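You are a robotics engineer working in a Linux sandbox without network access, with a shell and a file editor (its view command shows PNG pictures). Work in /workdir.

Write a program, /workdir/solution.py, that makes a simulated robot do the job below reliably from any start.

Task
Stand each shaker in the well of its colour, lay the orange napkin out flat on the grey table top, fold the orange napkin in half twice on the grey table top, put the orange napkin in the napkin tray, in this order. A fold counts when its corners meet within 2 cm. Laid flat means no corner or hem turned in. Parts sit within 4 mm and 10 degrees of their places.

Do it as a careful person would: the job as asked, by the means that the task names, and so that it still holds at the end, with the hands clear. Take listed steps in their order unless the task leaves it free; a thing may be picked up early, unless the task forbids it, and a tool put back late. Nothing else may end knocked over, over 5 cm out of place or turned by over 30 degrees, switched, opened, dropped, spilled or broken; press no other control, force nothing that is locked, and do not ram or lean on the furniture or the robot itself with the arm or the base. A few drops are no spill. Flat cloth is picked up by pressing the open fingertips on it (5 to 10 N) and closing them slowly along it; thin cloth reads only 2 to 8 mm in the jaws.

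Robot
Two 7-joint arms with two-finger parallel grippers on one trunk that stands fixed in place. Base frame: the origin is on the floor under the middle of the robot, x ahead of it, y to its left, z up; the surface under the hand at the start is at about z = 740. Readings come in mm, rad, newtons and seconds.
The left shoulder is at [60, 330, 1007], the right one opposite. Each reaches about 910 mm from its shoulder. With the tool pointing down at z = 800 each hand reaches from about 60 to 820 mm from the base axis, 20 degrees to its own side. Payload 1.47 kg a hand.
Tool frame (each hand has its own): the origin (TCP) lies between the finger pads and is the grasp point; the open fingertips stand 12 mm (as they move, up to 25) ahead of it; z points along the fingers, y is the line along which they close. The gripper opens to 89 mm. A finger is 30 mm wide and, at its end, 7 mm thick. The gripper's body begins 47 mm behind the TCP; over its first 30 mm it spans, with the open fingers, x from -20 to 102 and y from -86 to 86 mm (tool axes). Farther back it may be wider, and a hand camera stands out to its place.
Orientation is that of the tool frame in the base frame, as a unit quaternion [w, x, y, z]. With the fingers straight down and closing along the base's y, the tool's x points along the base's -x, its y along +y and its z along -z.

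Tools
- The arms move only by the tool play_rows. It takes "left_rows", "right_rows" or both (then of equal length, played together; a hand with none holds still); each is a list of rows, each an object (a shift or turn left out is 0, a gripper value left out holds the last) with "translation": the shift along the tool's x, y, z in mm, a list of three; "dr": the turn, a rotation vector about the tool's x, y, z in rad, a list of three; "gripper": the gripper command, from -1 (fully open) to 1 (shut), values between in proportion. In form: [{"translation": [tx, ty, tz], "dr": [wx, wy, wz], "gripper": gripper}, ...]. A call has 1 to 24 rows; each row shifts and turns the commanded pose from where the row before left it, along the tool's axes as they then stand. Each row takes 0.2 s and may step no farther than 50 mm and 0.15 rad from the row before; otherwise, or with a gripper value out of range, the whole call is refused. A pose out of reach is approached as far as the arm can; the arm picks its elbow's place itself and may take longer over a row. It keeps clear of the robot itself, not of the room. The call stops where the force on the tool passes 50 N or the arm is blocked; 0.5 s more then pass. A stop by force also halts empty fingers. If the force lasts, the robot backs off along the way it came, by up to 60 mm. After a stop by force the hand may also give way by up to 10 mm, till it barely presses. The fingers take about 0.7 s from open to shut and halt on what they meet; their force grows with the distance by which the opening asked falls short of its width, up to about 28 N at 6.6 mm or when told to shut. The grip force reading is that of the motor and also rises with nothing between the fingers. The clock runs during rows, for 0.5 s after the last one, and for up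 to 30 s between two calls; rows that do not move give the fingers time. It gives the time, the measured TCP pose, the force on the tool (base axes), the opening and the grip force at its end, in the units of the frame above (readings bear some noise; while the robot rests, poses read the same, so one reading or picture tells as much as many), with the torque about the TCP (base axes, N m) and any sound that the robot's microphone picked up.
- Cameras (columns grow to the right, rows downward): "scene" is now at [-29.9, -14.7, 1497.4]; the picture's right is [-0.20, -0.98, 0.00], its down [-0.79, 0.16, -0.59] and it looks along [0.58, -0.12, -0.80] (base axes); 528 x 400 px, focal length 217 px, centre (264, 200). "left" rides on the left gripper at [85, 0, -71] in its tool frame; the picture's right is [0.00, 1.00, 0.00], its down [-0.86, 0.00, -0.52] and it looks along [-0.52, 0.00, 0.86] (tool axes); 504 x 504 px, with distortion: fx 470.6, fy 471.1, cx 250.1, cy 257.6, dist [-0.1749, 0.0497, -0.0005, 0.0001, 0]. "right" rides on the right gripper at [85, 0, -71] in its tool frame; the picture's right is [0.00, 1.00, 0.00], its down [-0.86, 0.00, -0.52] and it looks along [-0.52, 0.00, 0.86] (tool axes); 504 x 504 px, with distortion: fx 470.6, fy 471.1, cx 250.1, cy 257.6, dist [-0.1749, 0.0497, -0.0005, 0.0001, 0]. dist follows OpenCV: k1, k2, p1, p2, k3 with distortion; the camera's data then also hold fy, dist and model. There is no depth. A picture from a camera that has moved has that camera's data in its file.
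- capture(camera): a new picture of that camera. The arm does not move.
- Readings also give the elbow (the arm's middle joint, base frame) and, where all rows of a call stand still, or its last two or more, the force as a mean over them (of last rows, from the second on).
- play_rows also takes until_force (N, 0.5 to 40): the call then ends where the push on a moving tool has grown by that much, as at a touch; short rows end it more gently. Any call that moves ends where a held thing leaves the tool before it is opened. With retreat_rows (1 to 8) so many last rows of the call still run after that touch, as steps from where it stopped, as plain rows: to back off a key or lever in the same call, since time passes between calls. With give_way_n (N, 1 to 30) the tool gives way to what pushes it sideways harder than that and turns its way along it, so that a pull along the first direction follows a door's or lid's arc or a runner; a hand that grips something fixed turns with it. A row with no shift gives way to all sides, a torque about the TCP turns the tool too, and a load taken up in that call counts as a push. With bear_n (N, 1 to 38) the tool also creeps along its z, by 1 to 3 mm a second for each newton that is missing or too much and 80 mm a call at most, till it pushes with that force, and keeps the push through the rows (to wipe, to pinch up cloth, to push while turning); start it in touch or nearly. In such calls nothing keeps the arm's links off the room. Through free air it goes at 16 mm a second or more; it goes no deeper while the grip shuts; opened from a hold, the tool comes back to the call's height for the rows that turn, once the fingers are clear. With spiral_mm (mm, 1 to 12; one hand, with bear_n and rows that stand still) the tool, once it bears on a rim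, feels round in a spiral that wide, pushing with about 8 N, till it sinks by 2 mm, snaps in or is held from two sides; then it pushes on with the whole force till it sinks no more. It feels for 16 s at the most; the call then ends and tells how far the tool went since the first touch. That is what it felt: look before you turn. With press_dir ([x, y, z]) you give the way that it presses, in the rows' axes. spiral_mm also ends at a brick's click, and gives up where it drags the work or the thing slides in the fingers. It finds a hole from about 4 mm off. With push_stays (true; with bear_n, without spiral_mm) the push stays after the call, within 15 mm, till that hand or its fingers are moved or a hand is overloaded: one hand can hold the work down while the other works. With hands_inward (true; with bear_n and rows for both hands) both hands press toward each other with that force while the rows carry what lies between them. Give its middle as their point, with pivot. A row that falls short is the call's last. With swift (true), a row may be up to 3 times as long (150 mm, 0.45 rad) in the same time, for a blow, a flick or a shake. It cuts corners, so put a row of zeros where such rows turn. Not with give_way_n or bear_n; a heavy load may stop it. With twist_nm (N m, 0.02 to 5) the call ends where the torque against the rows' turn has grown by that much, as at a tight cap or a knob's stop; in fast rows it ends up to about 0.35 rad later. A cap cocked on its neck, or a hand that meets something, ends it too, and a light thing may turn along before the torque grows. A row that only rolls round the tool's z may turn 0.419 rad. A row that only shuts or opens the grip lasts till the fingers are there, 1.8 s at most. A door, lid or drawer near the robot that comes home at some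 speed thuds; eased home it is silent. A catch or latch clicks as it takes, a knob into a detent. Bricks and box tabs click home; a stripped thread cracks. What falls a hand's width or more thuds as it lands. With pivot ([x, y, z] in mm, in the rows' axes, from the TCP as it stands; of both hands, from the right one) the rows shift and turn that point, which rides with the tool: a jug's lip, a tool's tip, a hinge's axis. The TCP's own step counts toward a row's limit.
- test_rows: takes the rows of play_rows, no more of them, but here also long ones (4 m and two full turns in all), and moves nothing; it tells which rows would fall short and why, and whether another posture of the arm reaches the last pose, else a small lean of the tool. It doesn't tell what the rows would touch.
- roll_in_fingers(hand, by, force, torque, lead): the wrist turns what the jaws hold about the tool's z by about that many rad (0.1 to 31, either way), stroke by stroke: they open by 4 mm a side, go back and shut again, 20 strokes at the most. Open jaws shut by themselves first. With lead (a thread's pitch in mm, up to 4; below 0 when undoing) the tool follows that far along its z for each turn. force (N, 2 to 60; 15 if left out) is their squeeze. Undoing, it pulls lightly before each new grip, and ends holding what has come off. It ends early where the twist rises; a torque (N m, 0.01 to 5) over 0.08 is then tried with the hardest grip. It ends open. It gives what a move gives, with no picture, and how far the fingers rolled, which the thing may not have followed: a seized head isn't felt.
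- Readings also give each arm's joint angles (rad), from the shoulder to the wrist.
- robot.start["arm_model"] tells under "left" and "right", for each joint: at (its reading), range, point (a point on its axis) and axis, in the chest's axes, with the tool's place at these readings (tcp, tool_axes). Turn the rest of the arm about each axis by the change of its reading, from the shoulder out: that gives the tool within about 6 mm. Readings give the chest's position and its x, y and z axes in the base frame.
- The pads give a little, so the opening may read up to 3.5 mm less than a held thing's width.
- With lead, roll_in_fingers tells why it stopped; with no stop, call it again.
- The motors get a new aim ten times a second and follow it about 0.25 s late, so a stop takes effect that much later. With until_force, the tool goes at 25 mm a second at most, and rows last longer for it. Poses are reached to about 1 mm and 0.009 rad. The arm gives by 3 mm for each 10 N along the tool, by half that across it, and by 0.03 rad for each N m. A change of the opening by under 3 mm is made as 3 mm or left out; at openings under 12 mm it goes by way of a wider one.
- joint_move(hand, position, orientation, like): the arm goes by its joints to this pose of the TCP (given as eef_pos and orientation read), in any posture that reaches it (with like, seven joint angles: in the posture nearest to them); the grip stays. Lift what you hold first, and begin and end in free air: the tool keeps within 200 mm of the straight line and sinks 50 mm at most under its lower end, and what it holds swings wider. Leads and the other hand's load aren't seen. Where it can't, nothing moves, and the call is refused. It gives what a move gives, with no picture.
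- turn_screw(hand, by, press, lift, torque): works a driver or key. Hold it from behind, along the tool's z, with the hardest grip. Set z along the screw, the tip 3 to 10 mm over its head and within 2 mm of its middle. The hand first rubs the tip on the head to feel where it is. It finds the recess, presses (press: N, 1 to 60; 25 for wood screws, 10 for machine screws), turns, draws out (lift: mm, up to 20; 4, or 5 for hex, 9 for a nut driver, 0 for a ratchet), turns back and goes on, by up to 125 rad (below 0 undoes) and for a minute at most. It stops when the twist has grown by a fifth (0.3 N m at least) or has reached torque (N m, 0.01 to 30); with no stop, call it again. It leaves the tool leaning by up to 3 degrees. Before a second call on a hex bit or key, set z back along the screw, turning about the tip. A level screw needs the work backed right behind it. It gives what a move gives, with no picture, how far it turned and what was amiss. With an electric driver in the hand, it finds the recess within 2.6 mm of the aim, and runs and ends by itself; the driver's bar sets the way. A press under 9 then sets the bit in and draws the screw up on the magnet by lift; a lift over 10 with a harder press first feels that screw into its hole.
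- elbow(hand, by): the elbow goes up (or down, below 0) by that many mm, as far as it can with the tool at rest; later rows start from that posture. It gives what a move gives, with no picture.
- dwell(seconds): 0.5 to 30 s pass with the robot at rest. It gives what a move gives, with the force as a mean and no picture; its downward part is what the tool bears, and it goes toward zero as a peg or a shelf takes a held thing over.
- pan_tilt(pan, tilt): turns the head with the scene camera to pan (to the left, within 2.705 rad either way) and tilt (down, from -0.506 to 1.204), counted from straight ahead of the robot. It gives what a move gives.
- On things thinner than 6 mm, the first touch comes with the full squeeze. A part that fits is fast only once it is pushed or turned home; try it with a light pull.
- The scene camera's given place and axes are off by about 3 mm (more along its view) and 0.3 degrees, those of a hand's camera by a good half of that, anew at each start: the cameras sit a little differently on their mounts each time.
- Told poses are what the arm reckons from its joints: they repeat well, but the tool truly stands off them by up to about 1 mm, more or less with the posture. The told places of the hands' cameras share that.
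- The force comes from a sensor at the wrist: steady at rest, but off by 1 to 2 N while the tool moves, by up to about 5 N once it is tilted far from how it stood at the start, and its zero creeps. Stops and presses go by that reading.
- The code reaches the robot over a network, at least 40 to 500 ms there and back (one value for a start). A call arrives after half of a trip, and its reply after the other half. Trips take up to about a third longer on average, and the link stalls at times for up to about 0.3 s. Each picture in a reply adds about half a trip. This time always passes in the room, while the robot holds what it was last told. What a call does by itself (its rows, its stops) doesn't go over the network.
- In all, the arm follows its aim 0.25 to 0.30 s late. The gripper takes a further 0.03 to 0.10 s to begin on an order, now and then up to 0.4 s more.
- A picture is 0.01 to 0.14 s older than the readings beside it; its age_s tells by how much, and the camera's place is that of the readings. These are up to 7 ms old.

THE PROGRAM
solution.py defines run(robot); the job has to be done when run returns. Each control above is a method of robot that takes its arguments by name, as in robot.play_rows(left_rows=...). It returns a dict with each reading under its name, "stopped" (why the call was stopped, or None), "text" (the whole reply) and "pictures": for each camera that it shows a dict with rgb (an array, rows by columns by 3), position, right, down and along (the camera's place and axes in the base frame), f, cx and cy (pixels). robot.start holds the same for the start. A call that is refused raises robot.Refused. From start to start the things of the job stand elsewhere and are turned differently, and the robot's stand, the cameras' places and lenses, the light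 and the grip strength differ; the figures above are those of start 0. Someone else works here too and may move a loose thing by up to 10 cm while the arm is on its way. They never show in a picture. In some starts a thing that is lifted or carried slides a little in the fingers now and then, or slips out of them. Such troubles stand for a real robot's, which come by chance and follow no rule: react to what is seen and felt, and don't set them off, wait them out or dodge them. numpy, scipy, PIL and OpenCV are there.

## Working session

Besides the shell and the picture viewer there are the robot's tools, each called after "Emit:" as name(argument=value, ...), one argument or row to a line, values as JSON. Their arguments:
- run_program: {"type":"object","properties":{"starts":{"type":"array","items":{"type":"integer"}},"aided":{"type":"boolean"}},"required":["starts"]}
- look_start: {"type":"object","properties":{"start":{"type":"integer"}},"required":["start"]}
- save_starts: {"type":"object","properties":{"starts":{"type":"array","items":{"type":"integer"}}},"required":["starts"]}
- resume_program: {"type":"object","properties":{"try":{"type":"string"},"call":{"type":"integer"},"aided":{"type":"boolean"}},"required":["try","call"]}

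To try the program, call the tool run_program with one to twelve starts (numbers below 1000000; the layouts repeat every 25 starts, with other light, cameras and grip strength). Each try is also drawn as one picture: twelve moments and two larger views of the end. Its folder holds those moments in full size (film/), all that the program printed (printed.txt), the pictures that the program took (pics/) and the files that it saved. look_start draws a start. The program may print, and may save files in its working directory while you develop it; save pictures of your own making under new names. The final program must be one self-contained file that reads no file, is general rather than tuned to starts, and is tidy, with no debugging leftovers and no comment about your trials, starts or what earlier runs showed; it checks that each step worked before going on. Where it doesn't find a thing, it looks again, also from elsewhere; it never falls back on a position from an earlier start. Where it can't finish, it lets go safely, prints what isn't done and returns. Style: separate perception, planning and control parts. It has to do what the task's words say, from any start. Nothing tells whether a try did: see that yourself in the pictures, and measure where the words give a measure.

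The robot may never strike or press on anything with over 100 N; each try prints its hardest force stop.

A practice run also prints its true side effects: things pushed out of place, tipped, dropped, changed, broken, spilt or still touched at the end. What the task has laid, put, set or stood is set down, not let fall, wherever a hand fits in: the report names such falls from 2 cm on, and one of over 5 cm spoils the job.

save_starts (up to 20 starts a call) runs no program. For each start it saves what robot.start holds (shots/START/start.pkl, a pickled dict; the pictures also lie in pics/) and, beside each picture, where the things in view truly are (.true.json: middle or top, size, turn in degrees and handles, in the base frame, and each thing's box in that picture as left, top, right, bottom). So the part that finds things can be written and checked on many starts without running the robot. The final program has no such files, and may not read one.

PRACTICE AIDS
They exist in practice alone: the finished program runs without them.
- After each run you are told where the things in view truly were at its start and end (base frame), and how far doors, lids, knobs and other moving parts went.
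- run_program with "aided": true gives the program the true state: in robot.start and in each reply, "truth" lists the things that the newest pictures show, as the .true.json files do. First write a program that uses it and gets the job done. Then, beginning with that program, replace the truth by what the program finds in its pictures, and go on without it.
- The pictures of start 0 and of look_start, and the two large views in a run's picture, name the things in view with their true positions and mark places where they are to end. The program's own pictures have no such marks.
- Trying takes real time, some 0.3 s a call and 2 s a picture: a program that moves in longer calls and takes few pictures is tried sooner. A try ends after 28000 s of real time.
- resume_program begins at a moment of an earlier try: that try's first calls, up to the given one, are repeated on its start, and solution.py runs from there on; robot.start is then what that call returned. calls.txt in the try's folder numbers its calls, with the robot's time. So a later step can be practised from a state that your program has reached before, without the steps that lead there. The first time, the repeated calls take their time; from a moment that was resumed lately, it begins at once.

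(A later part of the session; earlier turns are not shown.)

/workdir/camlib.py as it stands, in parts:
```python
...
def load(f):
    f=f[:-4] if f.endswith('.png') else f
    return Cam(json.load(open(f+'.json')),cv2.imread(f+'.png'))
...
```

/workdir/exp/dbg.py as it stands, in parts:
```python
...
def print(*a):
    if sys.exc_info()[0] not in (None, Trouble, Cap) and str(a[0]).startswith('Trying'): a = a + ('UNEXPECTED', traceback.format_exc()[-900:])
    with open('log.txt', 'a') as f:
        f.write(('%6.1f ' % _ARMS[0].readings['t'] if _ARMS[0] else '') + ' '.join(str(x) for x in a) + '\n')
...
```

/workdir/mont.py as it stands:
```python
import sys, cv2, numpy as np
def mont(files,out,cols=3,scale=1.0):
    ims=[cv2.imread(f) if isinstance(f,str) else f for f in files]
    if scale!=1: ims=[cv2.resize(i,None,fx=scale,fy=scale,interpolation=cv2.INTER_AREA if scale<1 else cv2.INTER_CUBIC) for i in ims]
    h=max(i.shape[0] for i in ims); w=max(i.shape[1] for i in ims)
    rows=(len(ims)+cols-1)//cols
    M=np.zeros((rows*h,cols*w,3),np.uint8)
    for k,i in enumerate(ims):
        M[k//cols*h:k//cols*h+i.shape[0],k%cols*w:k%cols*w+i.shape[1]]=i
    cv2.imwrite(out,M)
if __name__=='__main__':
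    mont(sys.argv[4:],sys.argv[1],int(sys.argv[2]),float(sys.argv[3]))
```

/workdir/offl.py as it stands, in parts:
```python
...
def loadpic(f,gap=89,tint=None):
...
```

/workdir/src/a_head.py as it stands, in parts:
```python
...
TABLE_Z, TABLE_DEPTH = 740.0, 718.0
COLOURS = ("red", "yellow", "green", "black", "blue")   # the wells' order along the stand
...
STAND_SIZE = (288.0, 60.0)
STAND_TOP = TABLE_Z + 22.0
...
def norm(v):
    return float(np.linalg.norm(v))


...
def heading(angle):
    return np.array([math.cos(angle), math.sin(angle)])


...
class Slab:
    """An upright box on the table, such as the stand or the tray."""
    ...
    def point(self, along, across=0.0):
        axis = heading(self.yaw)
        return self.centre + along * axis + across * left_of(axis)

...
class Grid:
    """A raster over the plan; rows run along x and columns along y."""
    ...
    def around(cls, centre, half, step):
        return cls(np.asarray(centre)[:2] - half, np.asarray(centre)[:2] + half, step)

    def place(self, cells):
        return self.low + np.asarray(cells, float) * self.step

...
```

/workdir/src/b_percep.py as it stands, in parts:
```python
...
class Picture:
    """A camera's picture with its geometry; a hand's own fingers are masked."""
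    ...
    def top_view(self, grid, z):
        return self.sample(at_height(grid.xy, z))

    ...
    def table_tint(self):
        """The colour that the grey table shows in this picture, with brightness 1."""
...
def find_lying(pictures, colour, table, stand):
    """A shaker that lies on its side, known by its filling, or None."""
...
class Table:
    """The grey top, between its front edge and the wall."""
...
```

View /workdir/runs/082_start100/film.png

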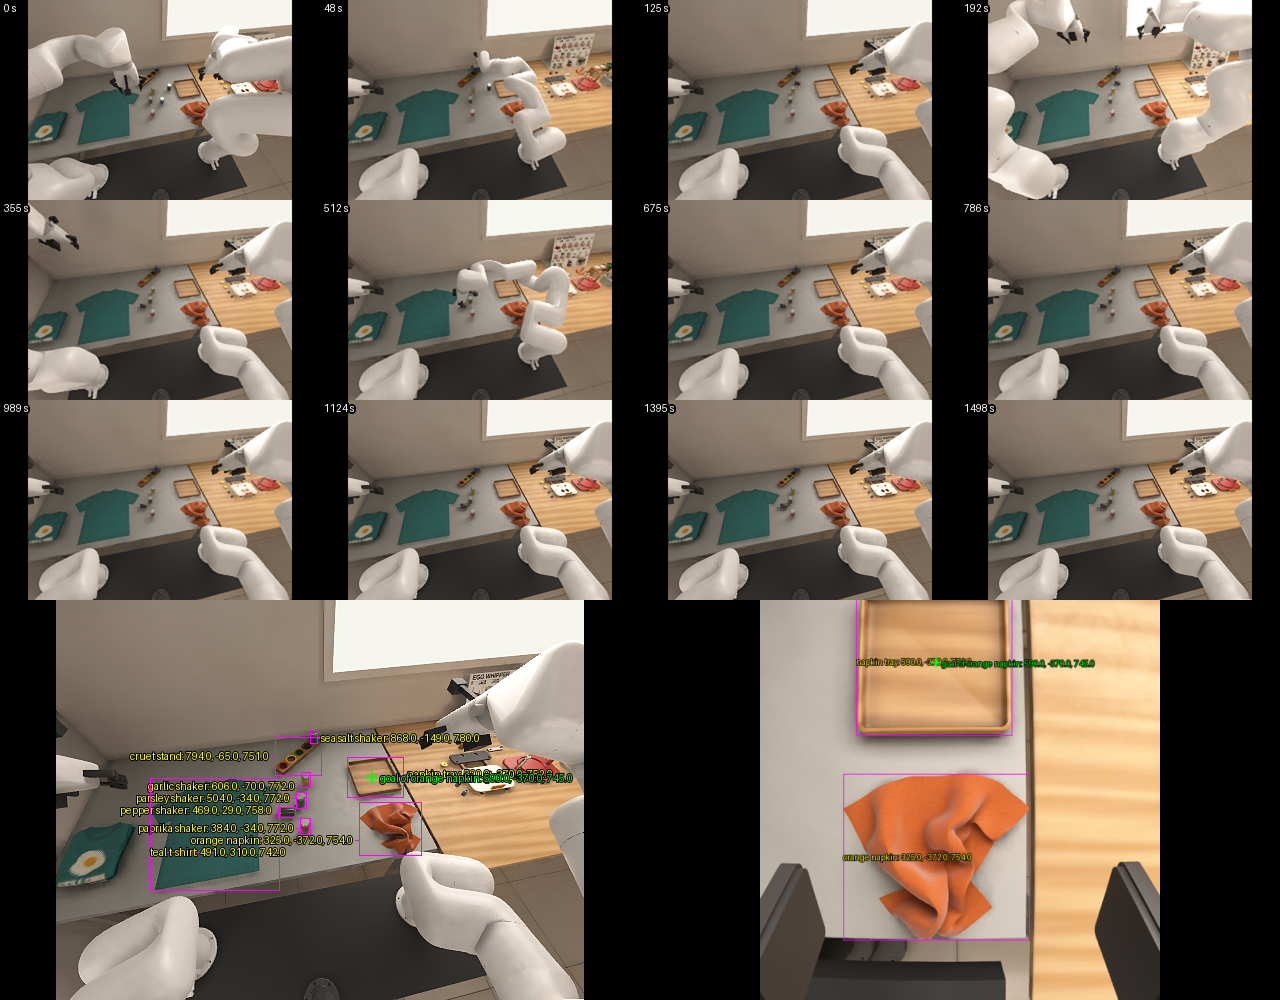

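```bash
cd /workdir/runs/082_start100; ls; ls pics | head -80; head -90 calls.txt | cut -c1-260
```

```text
calls.txt
film
film.png
pics
printed.txt
solution.py
000_left.json
000_left.png
000_right.json
000_right.png
000_scene.json
000_scene.png
004_scene.json
004_scene.png
007_left.json
007_left.png
008_right.json
008_right.png
012_left.json
012_left.png
013_right.json
013_right.png
018_right.json
018_right.png
023_right.json
023_right.png
026_right.json
026_right.png
040_right.json
040_right.png
045_right.json
045_right.png
047_right.json
047_right.png
055_scene.json
055_scene.png
058_left.json
058_left.png
059_right.json
059_right.png
063_left.json
063_left.png
064_right.json
064_right.png
068_left.json
068_left.png
069_right.json
069_right.png
072_left.json
072_left.png
073_right.json
073_right.png
077_right.json
077_right.png
089_scene.json
089_scene.png
092_left.json
092_left.png
093_right.json
093_right.png
097_left.json
097_left.png
098_right.json
098_right.png
102_left.json
102_left.png
103_right.json
103_right.png
105_left.json
105_left.png
106_right.json
106_right.png
110_right.json
110_right.png
123_scene.json
123_scene.png
126_left.json
126_left.png
127_right.json
127_right.png
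130_left.json
130_left.png
131_right.json
131_right.png
135_left.json
135_left.png
1 3.2 s joint_move
2 7.5 s joint_move
3 7.8 s capture
4 10.2 s joint_move
5 12.0 s play_rows
6 12.2 s capture
7 12.6 s capture
8 15.1 s joint_move
9 17.2 s joint_move
10 17.5 s capture
11 17.9 s capture
12 24.2 s joint_move
13 26.4 s joint_move
14 28.7 s play_rows
15 29.0 s capture
16 30.1 s play_rows
17 33.1 s play_rows
18 34.9 s play_rows
19 35.2 s capture
20 39.1 s play_rows
21 39.4 s capture
22 41.1 s play_rows
23 42.5 s play_rows
24 43.9 s play_rows
25 45.2 s play_rows
26 47.6 s play_rows
27 48.8 s play_rows
28 50.3 s play_rows
29 51.8 s play_rows
30 54.7 s joint_move
31 56.3 s play_rows
32 56.5 s capture
33 57.8 s play_rows
34 60.8 s play_rows
35 62.6 s play_rows
36 62.9 s capture
37 65.1 s play_rows
38 65.3 s capture
39 66.9 s play_rows
40 68.5 s play_rows
41 69.5 s play_rows
42 72.4 s joint_move
43 73.8 s play_rows
44 74.0 s capture
45 76.5 s joint_move
46 78.2 s play_rows
47 78.5 s capture
48 78.9 s capture
49 81.9 s joint_move
50 83.9 s joint_move
51 84.2 s capture
52 84.6 s capture
53 90.4 s joint_move
54 92.1 s joint_move
55 92.3 s capture
56 92.7 s capture
57 95.6 s play_rows
58 95.9 s capture
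59 96.2 s capture
60 105.8 s joint_move
61 107.9 s joint_move
62 108.2 s capture
63 111.7 s play_rows
64 112.8 s play_rows
65 114.9 s play_rows
66 116.1 s play_rows
67 117.7 s play_rows
68 119.7 s play_rows
69 123.3 s joint_move
70 124.7 s play_rows
71 125.0 s capture
72 127.4 s joint_move
73 129.1 s play_rows
74 129.4 s capture
75 129.8 s capture
76 132.0 s joint_move
77 134.1 s joint_move
78 134.3 s capture
79 134.7 s capture
80 141.4 s joint_move
81 143.1 s joint_move
82 143.3 s capture
83 143.7 s capture
84 145.8 s play_rows
85 146.1 s capture
86 146.5 s capture
87 157.4 s joint_move
88 159.6 s joint_move
89 159.8 s capture
90 162.9 s joint_move
```

```bash
cd /workdir/runs/082_start100; python3 ../../mont.py ../../m0.png 3 0.9 pics/045_right.png pics/047_right.png pics/077_right.png pics/110_right.png pics/058_left.png film/$(ls film | sed -n 6p); ls film; ls pics | sed -n 80,130p | grep png | tr '\n' ' '; cat pics/077_right.json
```

```text
00_0s.png
01_48s.png
02_125s.png
03_192s.png
04_355s.png
05_512s.png
06_675s.png
07_786s.png
08_989s.png
09_1124s.png
10_1395s.png
11_1498s.png
135_left.png 136_right.png 139_left.png 140_right.png 144_right.png 159_scene.png 162_left.png 163_right.png 166_left.png 167_right.png 171_left.png 172_right.png 174_left.png 175_right.png 179_left.png 183_right.png 198_scene.png 201_left.png 202_right.png 205_left.png 206_right.png 210_left.png 211_right.png 213_left.png 214_right.png 218_left.png {"position": [663.4, -119.6, 1039.2], "right": [-0.0015, -1.0, 0.0014], "down": [-1.0, 0.0014, -0.0055], "along": [0.0055, -0.0014, -1.0], "f": 470.6, "cx": 250.1, "cy": 257.6, "fy": 471.1, "dist": [-0.1749, 0.0497, -0.0005, 0.0001, 0], "model": "radial", "age_s": 0.112}
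```

View /workdir/m0.png

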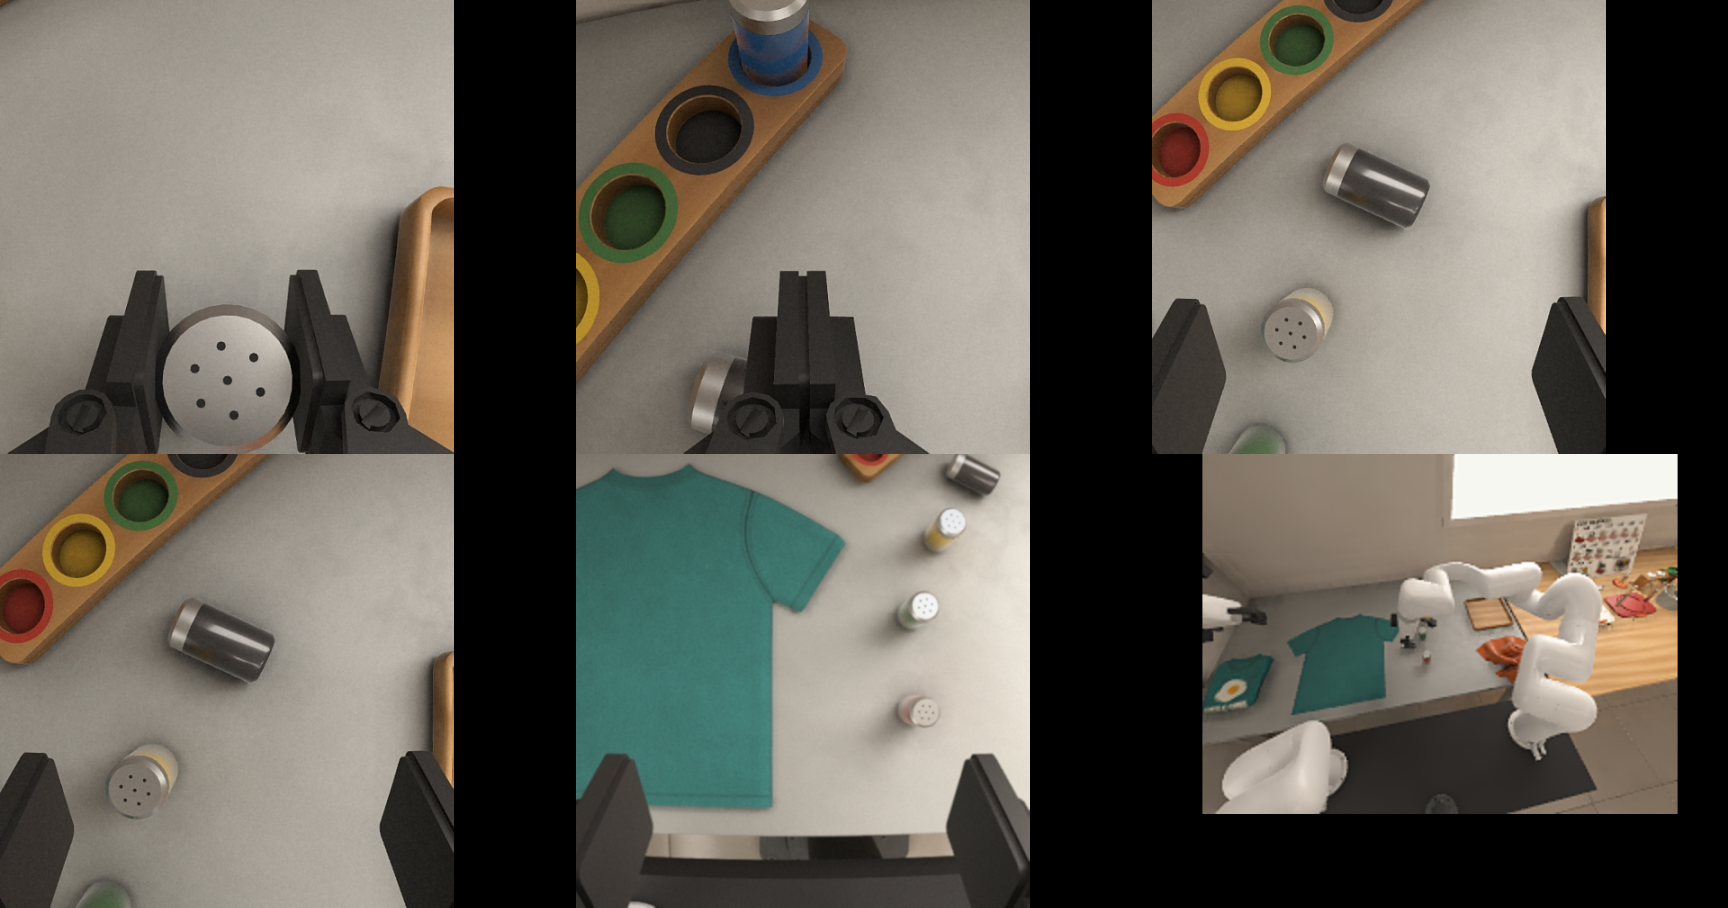

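```bash
cd /workdir/runs/082_start100; ls pics | grep png | sed -n 60,110p | tr '\n' ' '; python3 ../../mont.py ../../m0.png 3 0.9 pics/144_right.png pics/179_left.png pics/183_right.png pics/218_left.png pics/222_right.png pics/257_left.png; sed -n 86,190p calls.txt | tr '\n' ';'; python3 - <<'EOF'
import json,numpy as np
for n in ('144_right','179_left','183_right','222_right'):
    try:
        d=json.load(open(f'pics/{n}.json')); print(n,d['position'],d['along'],d['right'])
    except Exception as e: print(e)
EOF
```

```text
206_right.png 210_left.png 211_right.png 213_left.png 214_right.png 218_left.png 222_right.png 233_scene.png 236_left.png 237_right.png 240_left.png 241_right.png 245_left.png 246_right.png 248_left.png 249_right.png 252_left.png 257_right.png 271_scene.png 274_left.png 275_right.png 278_left.png 279_right.png 282_left.png 283_right.png 286_left.png 287_right.png 290_left.png 294_right.png 308_scene.png 311_left.png 312_right.png 315_left.png 316_right.png 319_left.png 320_right.png 322_left.png 323_right.png 327_left.png 331_right.png 345_scene.png 348_left.png 349_right.png 352_left.png 353_right.png 356_left.png 357_right.png 359_left.png 360_right.png 364_left.png 368_right.png 86 146.5 s capture;87 157.4 s joint_move;88 159.6 s joint_move;89 159.8 s capture;90 162.9 s joint_move;91 166.8 s joint_move;92 168.5 s play_rows;93 170.3 s play_rows;94 172.5 s play_rows;95 174.5 s play_rows;96 176.1 s play_rows;97 177.2 s play_rows;98 180.3 s joint_move;99 181.7 s play_rows;100 182.0 s capture;101 184.4 s joint_move;102 186.2 s play_rows;103 186.4 s capture;104 186.8 s capture;105 189.1 s joint_move;106 191.2 s joint_move;107 191.4 s capture;108 191.8 s capture;109 198.8 s joint_move;110 200.5 s joint_move;111 200.8 s capture;112 201.1 s capture;113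 204.1 s play_rows;114 204.3 s capture;115 204.7 s capture;116 216.4 s joint_move;117 219.4 s joint_move;118 219.6 s capture;119 224.2 s play_rows;120 226.0 s play_rows;121 229.8 s play_rows;122 231.6 s play_rows;123 235.9 s play_rows;124 236.9 s play_rows;125 239.9 s play_rows;126 241.1 s play_rows;127 242.7 s play_rows;128 244.1 s play_rows;129 246.7 s joint_move;130 248.1 s play_rows;131 248.4 s capture;132 250.6 s joint_move;133 252.4 s play_rows;134 252.7 s capture;135 253.1 s capture;136 256.1 s joint_move;137 259.0 s joint_move;138 259.2 s capture;139 259.6 s capture;140 266.4 s joint_move;141 268.9 s joint_move;142 269.1 s capture;143 269.5 s capture;144 272.4 s play_rows;145 272.7 s capture;146 273.1 s capture;147 285.5 s joint_move;148 288.5 s joint_move;149 288.8 s capture;150 292.5 s joint_move;151 295.1 s joint_move;152 296.9 s play_rows;153 297.1 s capture;154 298.7 s play_rows;155 301.9 s joint_move;156 303.3 s play_rows;157 305.7 s joint_move;158 307.3 s play_rows;159 308.4 s play_rows;160 310.4 s play_rows;161 311.6 s play_rows;162 313.4 s play_rows;163 314.6 s play_rows;164 316.8 s joint_move;165 318.2 s play_rows;166 318.4 s capture;167 321.5 s joint_move;168 324.1 s play_rows;169 324.3 s capture;170 324.7 s capture;171 327.8 s joint_move;172 330.6 s joint_move;173 330.8 s capture;174 331.2 s capture;175 337.4 s joint_move;176 339.9 s joint_move;177 340.1 s capture;178 340.5 s capture;179 343.4 s play_rows;180 343.7 s capture;181 344.1 s capture;182 355.2 s joint_move;183 358.2 s joint_move;184 358.4 s capture;185 362.1 s joint_move;186 365.4 s joint_move;187 367.8 s play_rows;188 368.0 s capture;189 374.3 s play_rows;190 375.4 s play_rows;144_right [665.2, -120.3, 1039.5] [0.0025, -0.0032, -1.0] [0.0022, -1.0, 0.0032]
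179_left [429.2, 35.6, 1040.0] [0.0015, 0.0002, -1.0] [0.0008, -1.0, -0.0002]
183_right [339.5, 34.7, 869.2] [0.8322, 0.0062, -0.5544] [-0.004, 1.0, 0.0053]
222_right [339.3, 35.3, 869.8] [0.8302, -0.0035, -0.5575] [0.0023, 1.0, -0.0029][ WARN:0@0.070] global loadsave.cpp:275 findDecoder imread_('pics/257_left.png'): can't open/read file: check file path/integrity
Traceback (most recent call last):
  File "/workdir/runs/082_start100/../../mont.py", line 12, in <module>
    mont(sys.argv[4:],sys.argv[1],int(sys.argv[2]),float(sys.argv[3]))
    ~~~~^^^^^^^^^^^^^^^^^^^^^^^^^^^^^^^^^^^^^^^^^^^^^^^^^^^^^^^^^^^^^^
  File "/workdir/runs/082_start100/../../mont.py", line 4, in mont
    if scale!=1: ims=[cv2.resize(i,None,fx=scale,fy=scale,interpolation=cv2.INTER_AREA if scale<1 else cv2.INTER_CUBIC) for i in ims]
                      ~~~~~~~~~~^^^^^^^^^^^^^^^^^^^^^^^^^^^^^^^^^^^^^^^^^^^^^^^^^^^^^^^^^^^^^^^^^^^^^^^^^^^^^^^^^^^^^^^
cv2.error: OpenCV(4.12.0) /io/opencv/modules/imgproc/src/resize.cpp:4208: error: (-215:Assertion failed) !ssize.empty() in function 'resize'
```

View /workdir/m0.png

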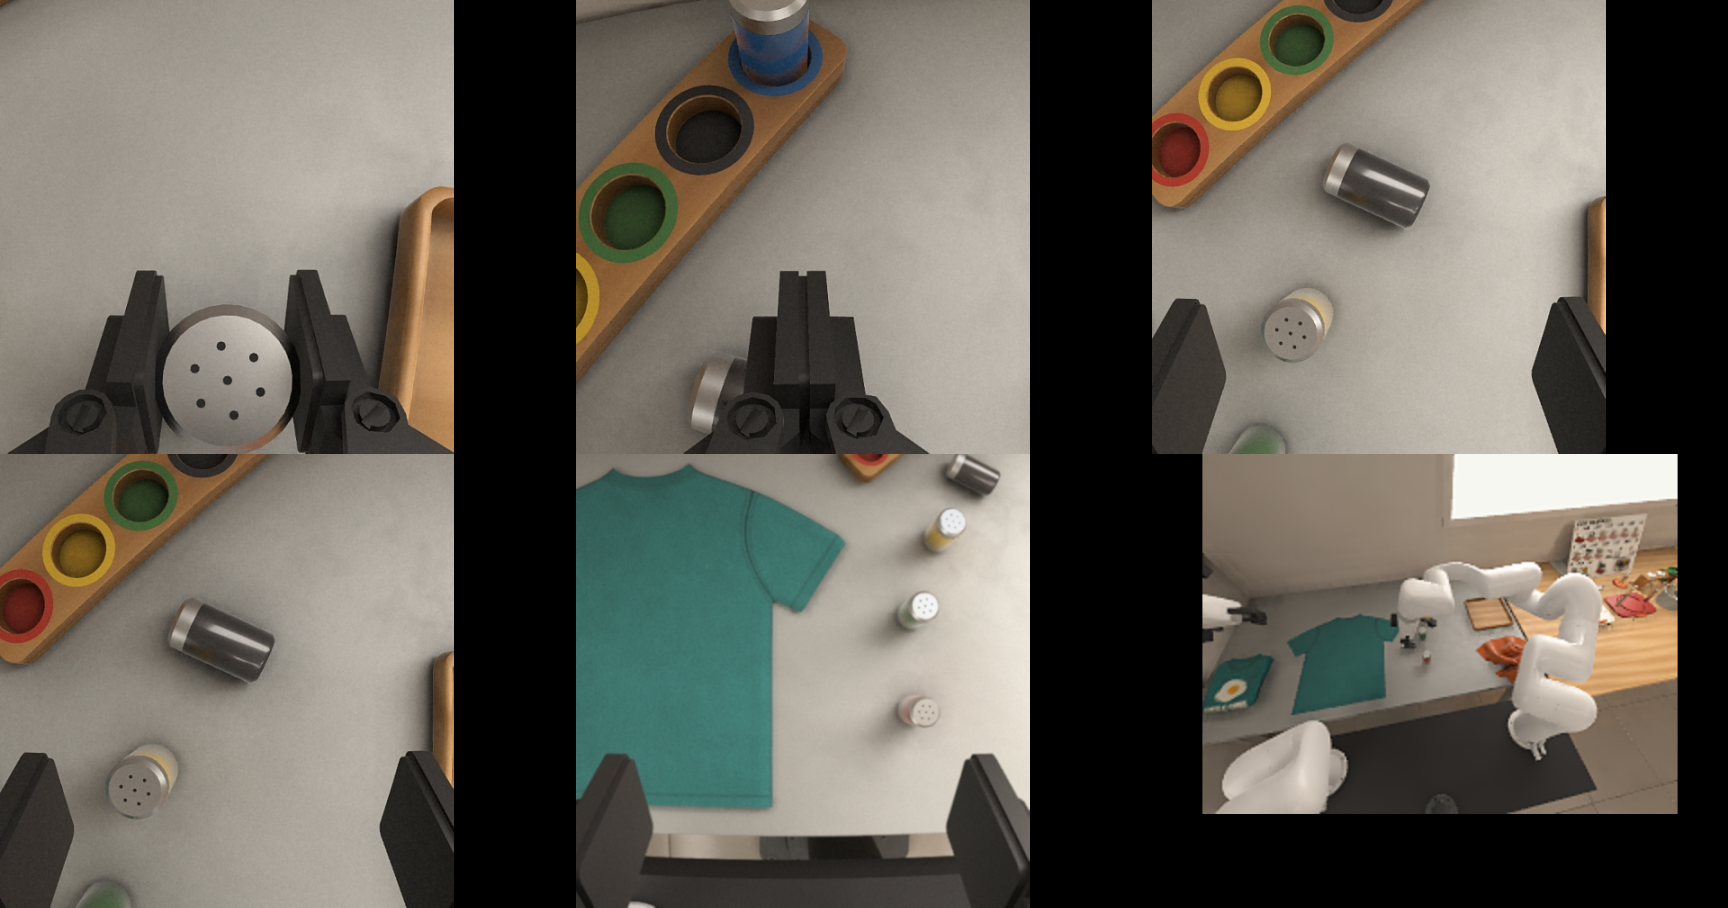

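```bash
cd /workdir/runs/082_start100; python3 ../../mont.py ../../m0.png 3 0.9 pics/144_right.png pics/179_left.png pics/183_right.png pics/218_left.png pics/222_right.png pics/257_right.png; cat pics/257_right.json;  sed -n 186,230p calls.txt | tr '\n' ';'; cat ../../exp/dbg.py
```

```text
{"position": [340.1, 36.0, 868.3], "right": [0.0074, 1.0, -0.0015], "down": [0.5546, -0.0029, 0.8321], "along": [0.832, -0.007, -0.5546], "f": 470.6, "cx": 250.1, "cy": 257.6, "fy": 471.1, "dist": [-0.1749, 0.0497, -0.0005, 0.0001, 0], "model": "radial", "age_s": 0.118}186 365.4 s joint_move;187 367.8 s play_rows;188 368.0 s capture;189 374.3 s play_rows;190 375.4 s play_rows;191 376.5 s play_rows;192 378.6 s play_rows;193 379.8 s play_rows;194 382.1 s play_rows;195 383.3 s play_rows;196 385.8 s joint_move;197 387.2 s play_rows;198 387.4 s capture;199 390.5 s joint_move;200 392.3 s play_rows;201 392.5 s capture;202 392.9 s capture;203 396.0 s joint_move;204 398.8 s joint_move;205 399.1 s capture;206 399.4 s capture;207 407.1 s joint_move;208 409.6 s joint_move;209 409.8 s capture;210 410.2 s capture;211 413.1 s play_rows;212 413.4 s capture;213 413.8 s capture;214 424.4 s joint_move;215 426.6 s joint_move;216 426.8 s capture;217 430.9 s joint_move;218 434.2 s joint_move;219 436.1 s play_rows;220 436.4 s capture;221 438.5 s play_rows;222 441.0 s joint_move;223 442.4 s play_rows;224 445.4 s joint_move;225 447.8 s play_rows;226 448.9 s play_rows;227 450.9 s play_rows;228 452.1 s play_rows;229 453.9 s play_rows;230 455.1 s play_rows;

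import functools, inspect, traceback
_ARMS = [None]
CAP = 1400
class Cap(BaseException): pass
import sys
def print(*a):
    if sys.exc_info()[0] not in (None, Trouble, Cap) and str(a[0]).startswith('Trying'): a = a + ('UNEXPECTED', traceback.format_exc()[-900:])
    with open('log.txt', 'a') as f:
        f.write(('%6.1f ' % _ARMS[0].readings['t'] if _ARMS[0] else '') + ' '.join(str(x) for x in a) + '\n')
def dsave(name, im):
    im = np.asarray(im)
    if im.dtype != np.uint8:
        im = (np.clip(im, 0, 1) * 255).astype(np.uint8)
    if im.ndim == 3:
        im = im[..., ::-1]
    cv2.imwrite(name, im[::-1, ::-1])
np.set_printoptions(suppress=True, precision=1, linewidth=250, legacy='1.25')
def tr(arms, label=''):
    for t in arms.readings.get('truth') or []:
        if t['name'] == 'orange napkin':
            c = np.array(t['own_corners'])
            D = lambda i, j: int(round(norm(c[i] - c[j])))
            print('   TRUTH', label, c.astype(int).tolist(), t.get('lies_open'), t.get('top_z'), 'sides', [D(k, (k + 1) % 4) for k in range(4)], 'diag', D(0, 2), D(1, 3))
            return c
def st(arms, label):
    print(label, arms.readings.get('stopped'), *[(h[0], arms.position(h), arms.gap(h), arms.force(h)) for h in HANDS])
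def draw(n, name, s=1.0):
    im=(np.clip(n.colours,0,1)*255).astype(np.uint8)[::-1,::-1,::-1].copy()
    def px(p):
        c=(np.array(p[:2])-n.grid.low)/n.grid.step
        return int(round((n.grid.shape[1]-1-c[1])*s)),int(round((n.grid.shape[0]-1-c[0])*s))
    for p in n.outline[::4]: cv2.circle(im,px(p),0,(255,255,0),-1)
    for p in n.quad.corners: cv2.circle(im,px(p),2,(255,0,0),-1)
    for c in n.corners:
        cv2.line(im,px(c.tip+4*c.outward),px(c.tip+15*c.outward),(0,255,0) if c.sharpness>.4 else (0,0,255),1)
        cv2.putText(im,'%d'%(math.exp(-c.doubt)*100),px(c.tip+22*c.outward+[0,8]),0,0.4,(0,0,0),1)
    r0, c0 = np.array(px(n.outline.max(0) + 45))[::-1].clip(0); r1, c1 = np.array(px(n.outline.min(0) - 45))[::-1]
    im = im[r0:r1, c0:c1].copy()
    cv2.putText(im, name[:-4], (2, 12), 0, 0.45, (255, 0, 0), 1)
    cv2.imwrite(name, im)
_init0 = Arms.__init__
def _init(self, robot):
    _init0(self, robot); _ARMS[0] = self; self.calls = 0; self.t0 = robot.start['t']
Arms.__init__ = _init
_take0 = Arms._take
def _take(self, reply):
    self.calls += 1
    if reply.get('t', 0) > self.t0 + CAP: raise Cap()
    s = reply.get('stopped')
    r = _take0(self, reply)
    if s and 'changed by as much' not in s: print('   STOPPED', s[:200])
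    if 'short' in reply.get('text', ''): print('   SHORT', [l[:260] for l in reply['text'].split('\n') if 'short' in l])
    return r
Arms._take = _take
_n0 = Napkin.__init__
def _n(self, *a, **k):
    _n0(self, *a, **k)
    who = inspect.stack()[1].function
    name = 'n%04d%s.png' % (_ARMS[0].readings['t'], '' if who == 'view_napkin' else 'c' if who != '<listcomp>' else 'lr'[int(self.eye[1] < self.centre[1])] + 'c')
    draw(self, name)
    print('  ', name, 'area %.3f' % self.spread, 'cut' if self.cut_off else '', 'len', self.quad.lengths, 'gaps', self.corner_gaps(), 'dents', self.dents(), 'rum %d' % self.rumpling(), 'mid', self.quad.centre,
          [(c.tip.round().astype(int).tolist(), round(c.doubt, 2)) for c in self.corners if c.doubt < .8])
    if inspect.stack()[1].function == 'view_napkin': tr(_ARMS[0])
Napkin.__init__ = _n
def _trace(name, result=False):
    f = globals().get(name)
    if f is None: return
    @functools.wraps(f)
    def g(*a, **k):
        if not result: print('>', name, 'call', _ARMS[0].calls, [x for x in a if isinstance(x, (str, int, float, TouchUp))])
        r = f(*a, **k)
        if result: print('=', name, str(r).replace('\n', '')[:420])
        return r
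    globals()[name] = g
for _f in 'bring_home slide_stand stand_up put_aside hang_and_lay take_corner touch_up bend_back slide_napkin draw_out let_go square_up make_fold flip_over press_hem put_in_tray'.split(): _trace(_f)
for _f in 'survey find_tray plan_work_area plan_stand_retreat plan_spread plan_squaring pull_taut without_camera_error corner_shift corner_flaws plan_touch_ups hem_crossing trailing_angle'.split(): _trace(_f, True)
_rub0 = Arms.rub
def _rub(self, strokes, force, **k):
    if k: st(self, '   before release')
    _rub0(self, strokes, force, **k)
    print('   rub', *[(h[0], s.gaps, self.position(h), self.gap(h), self.force(h)) for h, s in strokes.items()])
Arms.rub = _rub
_cc0 = Arms.carry_cloth
def _cc(self, waypoints, pace):
    try: _cc0(self, waypoints, pace)
    finally: print('   carry', *[(h[0], self.position(h) - p[0], self.gap(h)) for h, p in waypoints[-1].items()])
Arms.carry_cloth = _cc
import os
RUN = int(os.path.basename(os.getcwd())[:3]) if os.path.basename(os.getcwd())[:3].isdigit() else 0
def snap(arms, hand, label):
    arms.look(hand); print(label, 'gap', arms.gap(hand)); tr(arms, label)
_ta0 = trailing_angle
def trailing_angle(picture, pinch, ahead):
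    r = _ta0(picture, pinch, ahead); c = tr(_ARMS[0], 'tow %s' % pinch)
    if c is not None: print('   true angle %.2f' % wrap(azimuth(pinch - c.mean(0)[:2]) - azimuth(ahead)))
    return r
_take2 = Arms._take
def _take(self, reply):
    r = _take2(self, reply)
    who = [f.function for f in inspect.stack(0)[1:9] if f.function not in ('_take', 'g', '<listcomp>', '_rub', '_cc')][:3]
    if 'look' not in who[:1]:
        with open('joints.txt', 'a') as f:
            f.write('%6.1f %-42s' % (self.readings['t'], '<'.join(who)) + ' | '.join(' '.join('%5.2f' % q for q in self.readings[h + '_joint angles']) + ' %4.0f %4.0f %4.0f' % tuple(self.position(h)) for h in HANDS) + '\n')
    return r
Arms._take = _take
_take1 = Arms._take
def _take(self, reply):
    r = _take1(self, reply)
    if 'short' in reply.get('text', ''):
        for h in HANDS:
            if h + ' hand out' in reply['text']: print('      ', h, np.round(self.readings[h + '_joint angles'], 2).tolist(), self.position(h), 'z', np.round(self.pose(h)[1][:, 2], 2).tolist(), 'margin %.0f' % reach_margin(h, *self.pose(h)))
    return r
Arms._take = _take
for _f in 'find_lying lying_cap'.split(): _trace(_f, True)
def _tp(name):
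    f = globals()[name]
    def g(*a):
        r = f(*a); print('=', name, r and (r.hand, r.width, r.poses[0][0], r.poses[-1][0])); return r
    globals()[name] = g
_tp('plan_relay'); _tp('plan_stand_up')
_sw0 = Arms.swing
def _sw(self, hand, position, frame):
    _sw0(self, hand, position, frame)
    if norm((self.position(hand) - position)[:2]) > 5 or self.is_wound_up(hand): print('   SWING', hand, 'refused' if norm((self.position(hand) - position)[:2]) > 5 else 'wound', self.position(hand), position, np.round(self.readings[hand + '_joint angles'], 1).tolist())
Arms.swing = _sw
```

View /workdir/m0.png

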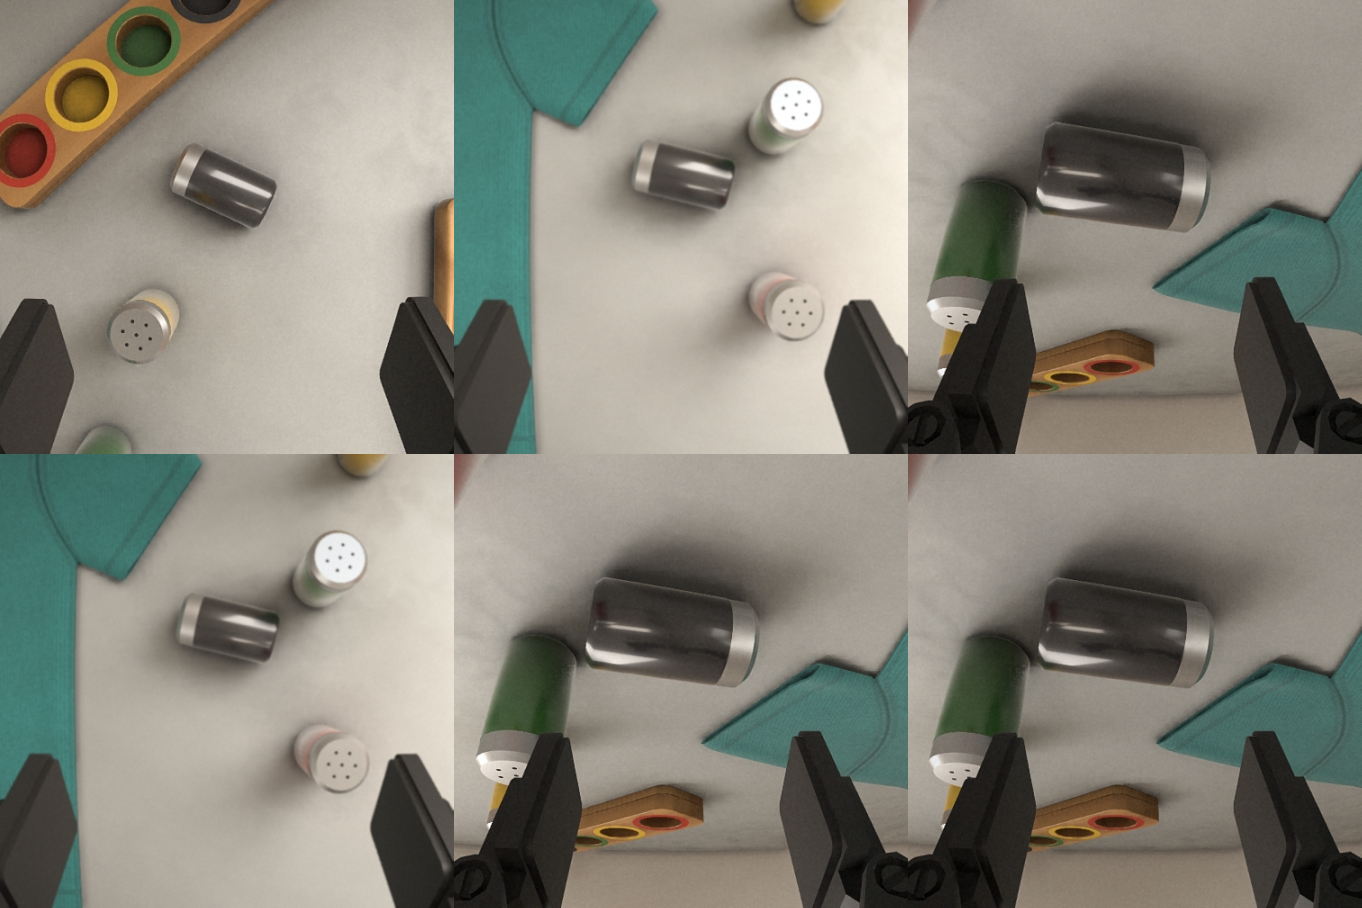

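```bash
cd /workdir; grep -l find_lying t*.py; cat t62.py | head -60; grep -l "= find_lying Slab" runs/*/log.txt | tr '\n' ' '; nproc
```

```text
tidy1.py
import glob,re,numpy as np,ast
R=[]
for f in sorted(glob.glob('runs/07*/log.txt')+glob.glob('runs/064*/log.txt')):
    L=open(f).read().split('\n')
    for i,l in enumerate(L):
        if '> make_fold' in l:
            before=next((x for x in L[i::-1] if 'TRUTH' in x),None)
            q=next((x for x in L[i::-1] if 'without_camera' in x),None)
            if before is None or q is None: continue
            q=np.array(re.findall(r'-?\d+\.\d*',q.split('Quad')[1]),float).reshape(4,2)
            cb=np.array(ast.literal_eval(re.search(r'(\[\[.*?\]\])',before).group(1)),float)
            t=next((x for x in L[i+1:] if 'TRUTH' in x or 'Trying' in x),'')
            if 'TRUTH' not in t: continue
            c=np.array(ast.literal_eval(re.search(r'(\[\[.*?\]\])',t).group(1)),float)
            near=np.argsort(cb[:,0])[:2]; far=np.argsort(cb[:,0])[2:]
            near=near[np.argsort(-cb[near,1])]; far=far[np.argsort(-cb[far,1])]
            d=c[near]-c[far]
            qn=np.argsort(q[:,0])[:2]; qf=np.argsort(q[:,0])[2:]; qn=qn[np.argsort(-q[qn,1])]; qf=qf[np.argsort(-q[qf,1])]
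            sk=np.linalg.norm(q[qn[0]]-q[qf[1]])-np.linalg.norm(q[qn[1]]-q[qf[0]])
            tk=np.linalg.norm(cb[near[0]]-cb[far[1]])-np.linalg.norm(cb[near[1]]-cb[far[0]])
            R.append((sk,tk,d[0,1],d[1,1],f[5:-8]))
for r in sorted(R): print('%6.1f true %6.1f  dyL %4.0f dyR %4.0f %s'%r)
A=np.array([r[:4] for r in R]); print(np.polyfit(A[:,0],A[:,2:4].mean(1),1), np.polyfit(A[:,0],A[:,1],1))
runs/073_start34/log.txt runs/074_start43/log.txt runs/076_start34/log.txt runs/076_start43/log.txt 2
```

```bash
cd /workdir/runs; for s in 109 117 112 103 118 124; do echo $s; cat 082_start$s/printed.txt; ls 082_start$s/film | tr '\n' ' '; done; python3 ../mont.py ../m1.png 2 0.7 082_start109/film.png 082_start117/film.png
```

```text
109
Trying again: the napkin has been moved
Trying again: the napkin has been moved
Trying again: the napkin has been moved
00_0s.png 01_47s.png 02_106s.png 03_168s.png 04_280s.png 05_436s.png 06_671s.png 07_830s.png 08_1024s.png 09_1264s.png 10_1513s.png 11_1587s.png 117
00_0s.png 01_36s.png 02_60s.png 03_94s.png 04_122s.png 05_164s.png 06_211s.png 07_294s.png 08_367s.png 09_507s.png 10_562s.png 11_596s.png 112
Trying again: the green shaker has slipped in the fingers
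Trying again: the blue shaker has slipped in the fingers
00_0s.png 01_46s.png 02_80s.png 03_129s.png 04_194s.png 05_313s.png 06_436s.png 07_601s.png 08_750s.png 09_940s.png 10_1087s.png 11_1123s.png 103
Trying again: the napkin has been moved
00_0s.png 01_34s.png 02_71s.png 03_122s.png 04_172s.png 05_243s.png 06_338s.png 07_473s.png 08_631s.png 09_780s.png 10_852s.png 11_883s.png 118
00_0s.png 01_32s.png 02_72s.png 03_111s.png 04_161s.png 05_221s.png 06_335s.png 07_460s.png 08_578s.png 09_681s.png 10_778s.png 11_826s.png 124
Trying again: the blue shaker has slipped in the fingers
00_0s.png 01_36s.png 02_59s.png 03_93s.png 04_134s.png 05_161s.png 06_226s.png 07_272s.png 08_383s.png 09_532s.png 10_563s.png 11_604s.png 
```

```bash
cd /workdir; cat offl.py | head -50; python3 - <<'EOF'
import glob,json
out=[]
for f in sorted(glob.glob('runs/0[6-8]*/pics/*_[lr]*.json')):
    if 'true' in f: continue
    d=json.load(open(f))
    if abs(d['position'][2]-1040)<4 and d['along'][2]<-0.995: out.append(f)
print(len(out)); print(' '.join(o[5:-5] for o in out))
EOF
```

```text
import json, glob, cv2, numpy as np, os, time
for _f in sorted(glob.glob('/workdir/src/[a-y]_*.py')): exec(compile(open(_f).read(), _f, 'exec'))
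np.set_printoptions(suppress=True, precision=1, linewidth=250, legacy='1.25')
def loadpic(f,gap=89,tint=None):
    f=f[:-4] if f.endswith('.png') else f
    d=json.load(open(f+'.json')); d['rgb']=cv2.imread(f+'.png')[...,::-1]
    tool=None
    if 'scene' not in f:
        C=np.array([[0,1,0],[-0.856,0,-0.517],[-0.517,0,0.856]]); A=np.array([d['right'],d['down'],d['along']])
        R=A.T@C; tool=(np.array(d['position'])-R@CAMERA_IN_TOOL,R)
    p=Picture(d,tool,gap)
    p.rgb/= (p.table_tint() if tint is None else tint).astype(np.float32)
    return p
def truth(s):
    T={}
    for c in ('scene','left','right'):
        for th in json.load(open(f'/workdir/shots/{s%25}/pics/000_{c}.true.json'))['things']:
            T[th['name']+('_top' if 'top' in th else '')]=th
    return T
NAMES=dict(zip(COLOURS,['paprika shaker','garlic shaker','parsley shaker','pepper shaker','sea salt shaker']))
def save(f,im):
    im=np.asarray(im)
    if im.dtype!=np.uint8: im=(np.clip(im,0,1)*255).astype(np.uint8)
    if im.ndim==3: im=im[...,::-1]
    cv2.imwrite(f,im[::-1,::-1])
def draw_napkin(n, label=''):
    im=(np.clip(n.colours,0,1)*255).astype(np.uint8)[::-1,::-1,::-1].copy()
    def px(p):
        c=(np.array(p[:2])-n.grid.low)/n.grid.step
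        return int(round((n.grid.shape[1]-1-c[1]))),int(round((n.grid.shape[0]-1-c[0])))
    for p in n.outline[::4]: cv2.circle(im,px(p),0,(255,255,0),-1)
    for c in n.corners:
        cv2.line(im,px(c.tip+4*c.outward),px(c.tip+15*c.outward),(0,255,0) if c.quality>.4 else (0,0,255),1)
        cv2.putText(im,'%d'%(c.quality*100),px(c.tip+22*c.outward+[0,8]),0,0.4,(0,0,0),1)
    r0, c0 = np.array(px(n.outline.max(0) + 45))[::-1].clip(0); r1, c1 = np.array(px(n.outline.min(0) - 45))[::-1]
    im = im[r0:r1, c0:c1].copy()
    cv2.putText(im, label, (2, 12), 0, 0.45, (255, 0, 0), 1)
    return im
def survey_pics(run):
    fs=sorted(glob.glob(f'/workdir/runs/{run}/pics/*_left.png')+glob.glob(f'/workdir/runs/{run}/pics/*_right.png'))
    fs=[f for f in fs if not os.path.basename(f).startswith('000')]
    return [loadpic(f) for f in fs[:4]]
42
073_start34/pics/067_right 073_start34/pics/098_left 074_start43/pics/085_left 074_start43/pics/115_left 074_start43/pics/167_left 074_start43/pics/195_left 074_start43/pics/224_right 076_start34/pics/099_right 076_start34/pics/142_right 076_start34/pics/179_right 076_start34/pics/218_right 076_start34/pics/266_left 076_start34/pics/302_right 076_start34/pics/350_left 076_start34/pics/389_right 076_start34/pics/436_left 076_start43/pics/155_left 076_start43/pics/194_left 082_start100/pics/077_right 082_start100/pics/110_right 082_start100/pics/144_right 082_start100/pics/179_left 082_start100/pics/218_left 082_start100/pics/252_left 082_start100/pics/290_left 082_start100/pics/327_left 082_start100/pics/364_left 082_start100/pics/401_left 082_start100/pics/436_left 082_start100/pics/472_left 082_start100/pics/505_left 082_start100/pics/535_left 082_start100/pics/571_left 082_start100/pics/598_left 082_start100/pics/628_left 082_start100/pics/655_left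 082_start100/pics/682_left 082_start100/pics/711_left 082_start100/pics/738_left 082_start100/pics/767_left 082_start100/pics/794_left 082_start124/pics/134_right
```

```bash
cd /workdir; cat > t80.py <<'EOF'
from offl import *
import sys
FS='''073_start34/pics/067_right 073_start34/pics/098_left 074_start43/pics/085_left 074_start43/pics/115_left 074_start43/pics/167_left 074_start43/pics/195_left 074_start43/pics/224_right 076_start34/pics/099_right 076_start34/pics/142_right 076_start34/pics/179_right 076_start34/pics/218_right 076_start34/pics/266_left 076_start34/pics/302_right 076_start34/pics/350_left 076_start34/pics/389_right 076_start34/pics/436_left 076_start43/pics/155_left 076_start43/pics/194_left 082_start100/pics/077_right 082_start100/pics/110_right 082_start100/pics/144_right 082_start100/pics/179_left 082_start100/pics/218_left 082_start100/pics/252_left 082_start100/pics/290_left 082_start124/pics/134_right'''.split()
ims=[]
for f in FS:
    run=f.split('/')[0]; cam=f.split('_')[-1]
    sp=sorted(x for x in glob.glob(f'runs/{run}/pics/*_{cam}.png') if not os.path.basename(x).startswith('000'))[0]
    d=json.load(open(sp[:-4]+'.json')); d['rgb']=cv2.imread(sp)[...,::-1]
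    tint=Picture(d).table_tint()
    p=loadpic('runs/'+f,tint=tint)
    table=Table(heading(0),220.); stand=Slab(np.array([2000.,0]),0,STAND_SIZE,STAND_TOP)
    near=p.place[:2]+[30,0]
    c=[(norm(s.centre-near),col,s) for col in COLOURS for s in [find_lying([p],col,table,stand)] if s]
    g=Grid.around(near,70,0.6)
    im=(np.clip(p.top_view(g,TABLE_Z+18)[0],0,1)*255).astype(np.uint8)[::-1,::-1,::-1].copy()
    px=lambda q:(int((g.shape[1]-1-(q[1]-g.low[1])/g.step)),int((g.shape[0]-1-(q[0]-g.low[0])/g.step)))
    if c:
        _,col,s=min(c,key=lambda x:x[0])
        cv2.polylines(im,[np.array([px(s.point(a*32,b*18)) for a,b in ((1,1),(1,-1),(-1,-1),(-1,1))])],True,(0,255,255),1)
        cv2.circle(im,px(s.point(32)),3,(0,0,255),-1)
        print(f,col,s.centre,round(math.degrees(s.yaw)%360))
    else: print(f,None)
    cv2.putText(im,f[:3]+f[9:12]+f.split('/')[-1][:5],(2,12),0,0.45,(255,0,0),1)
    ims.append(im)
while len(ims)%7: ims.append(ims[0]*0)
cv2.imwrite('m0.png',np.vstack([np.hstack(ims[i:i+7]) for i in range(0,len(ims),7)]))
EOF
time python3 t80.py
```

```text
073_start34/pics/067_right black [829.3 -97.5] 304
073_start34/pics/098_left black [462.   29.8] 276
074_start43/pics/085_left blue [836.4 267.6] 156
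074_start43/pics/115_left blue [501.   31.5] 144
074_start43/pics/167_left blue [710.7  74.6] 20
074_start43/pics/195_left blue [503.2  32.9] 24
074_start43/pics/224_right blue [588.3  -2.7] 32
076_start34/pics/099_right green [648.2 -99.8] 248
076_start34/pics/142_right yellow [477.4 -29.5] 140
076_start34/pics/179_right yellow [497.8  -4.8] 140
076_start34/pics/218_right green [423. -51.] 180
076_start34/pics/266_left green [497.4  -0.3] 180
076_start34/pics/302_right green [558.9 -60.9] 180
076_start34/pics/350_left green [497.5   2.2] 180
076_start34/pics/389_right green [441.4 -55.6] 180
076_start34/pics/436_left green [527.7   0.4] 180
076_start43/pics/155_left yellow [737.3  34.2] 56
076_start43/pics/194_left yellow [501.2  32.8] 56
082_start100/pics/077_right black [ 680.6 -127. ] 148
082_start100/pics/110_right black [ 681.7 -127.5] 148
082_start100/pics/144_right black [ 695.9 -121.4] 68
082_start100/pics/179_left black [458.7  37.1] 180
082_start100/pics/218_left black [458.3  36.2] 180
082_start100/pics/252_left black [458.2  35.6] 180
082_start100/pics/290_left black [459.5  36.8] 180
082_start124/pics/134_right blue [511.6  -3.6] 320
real	0m19.415s
user	0m19.337s
sys	0m0.148s
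```

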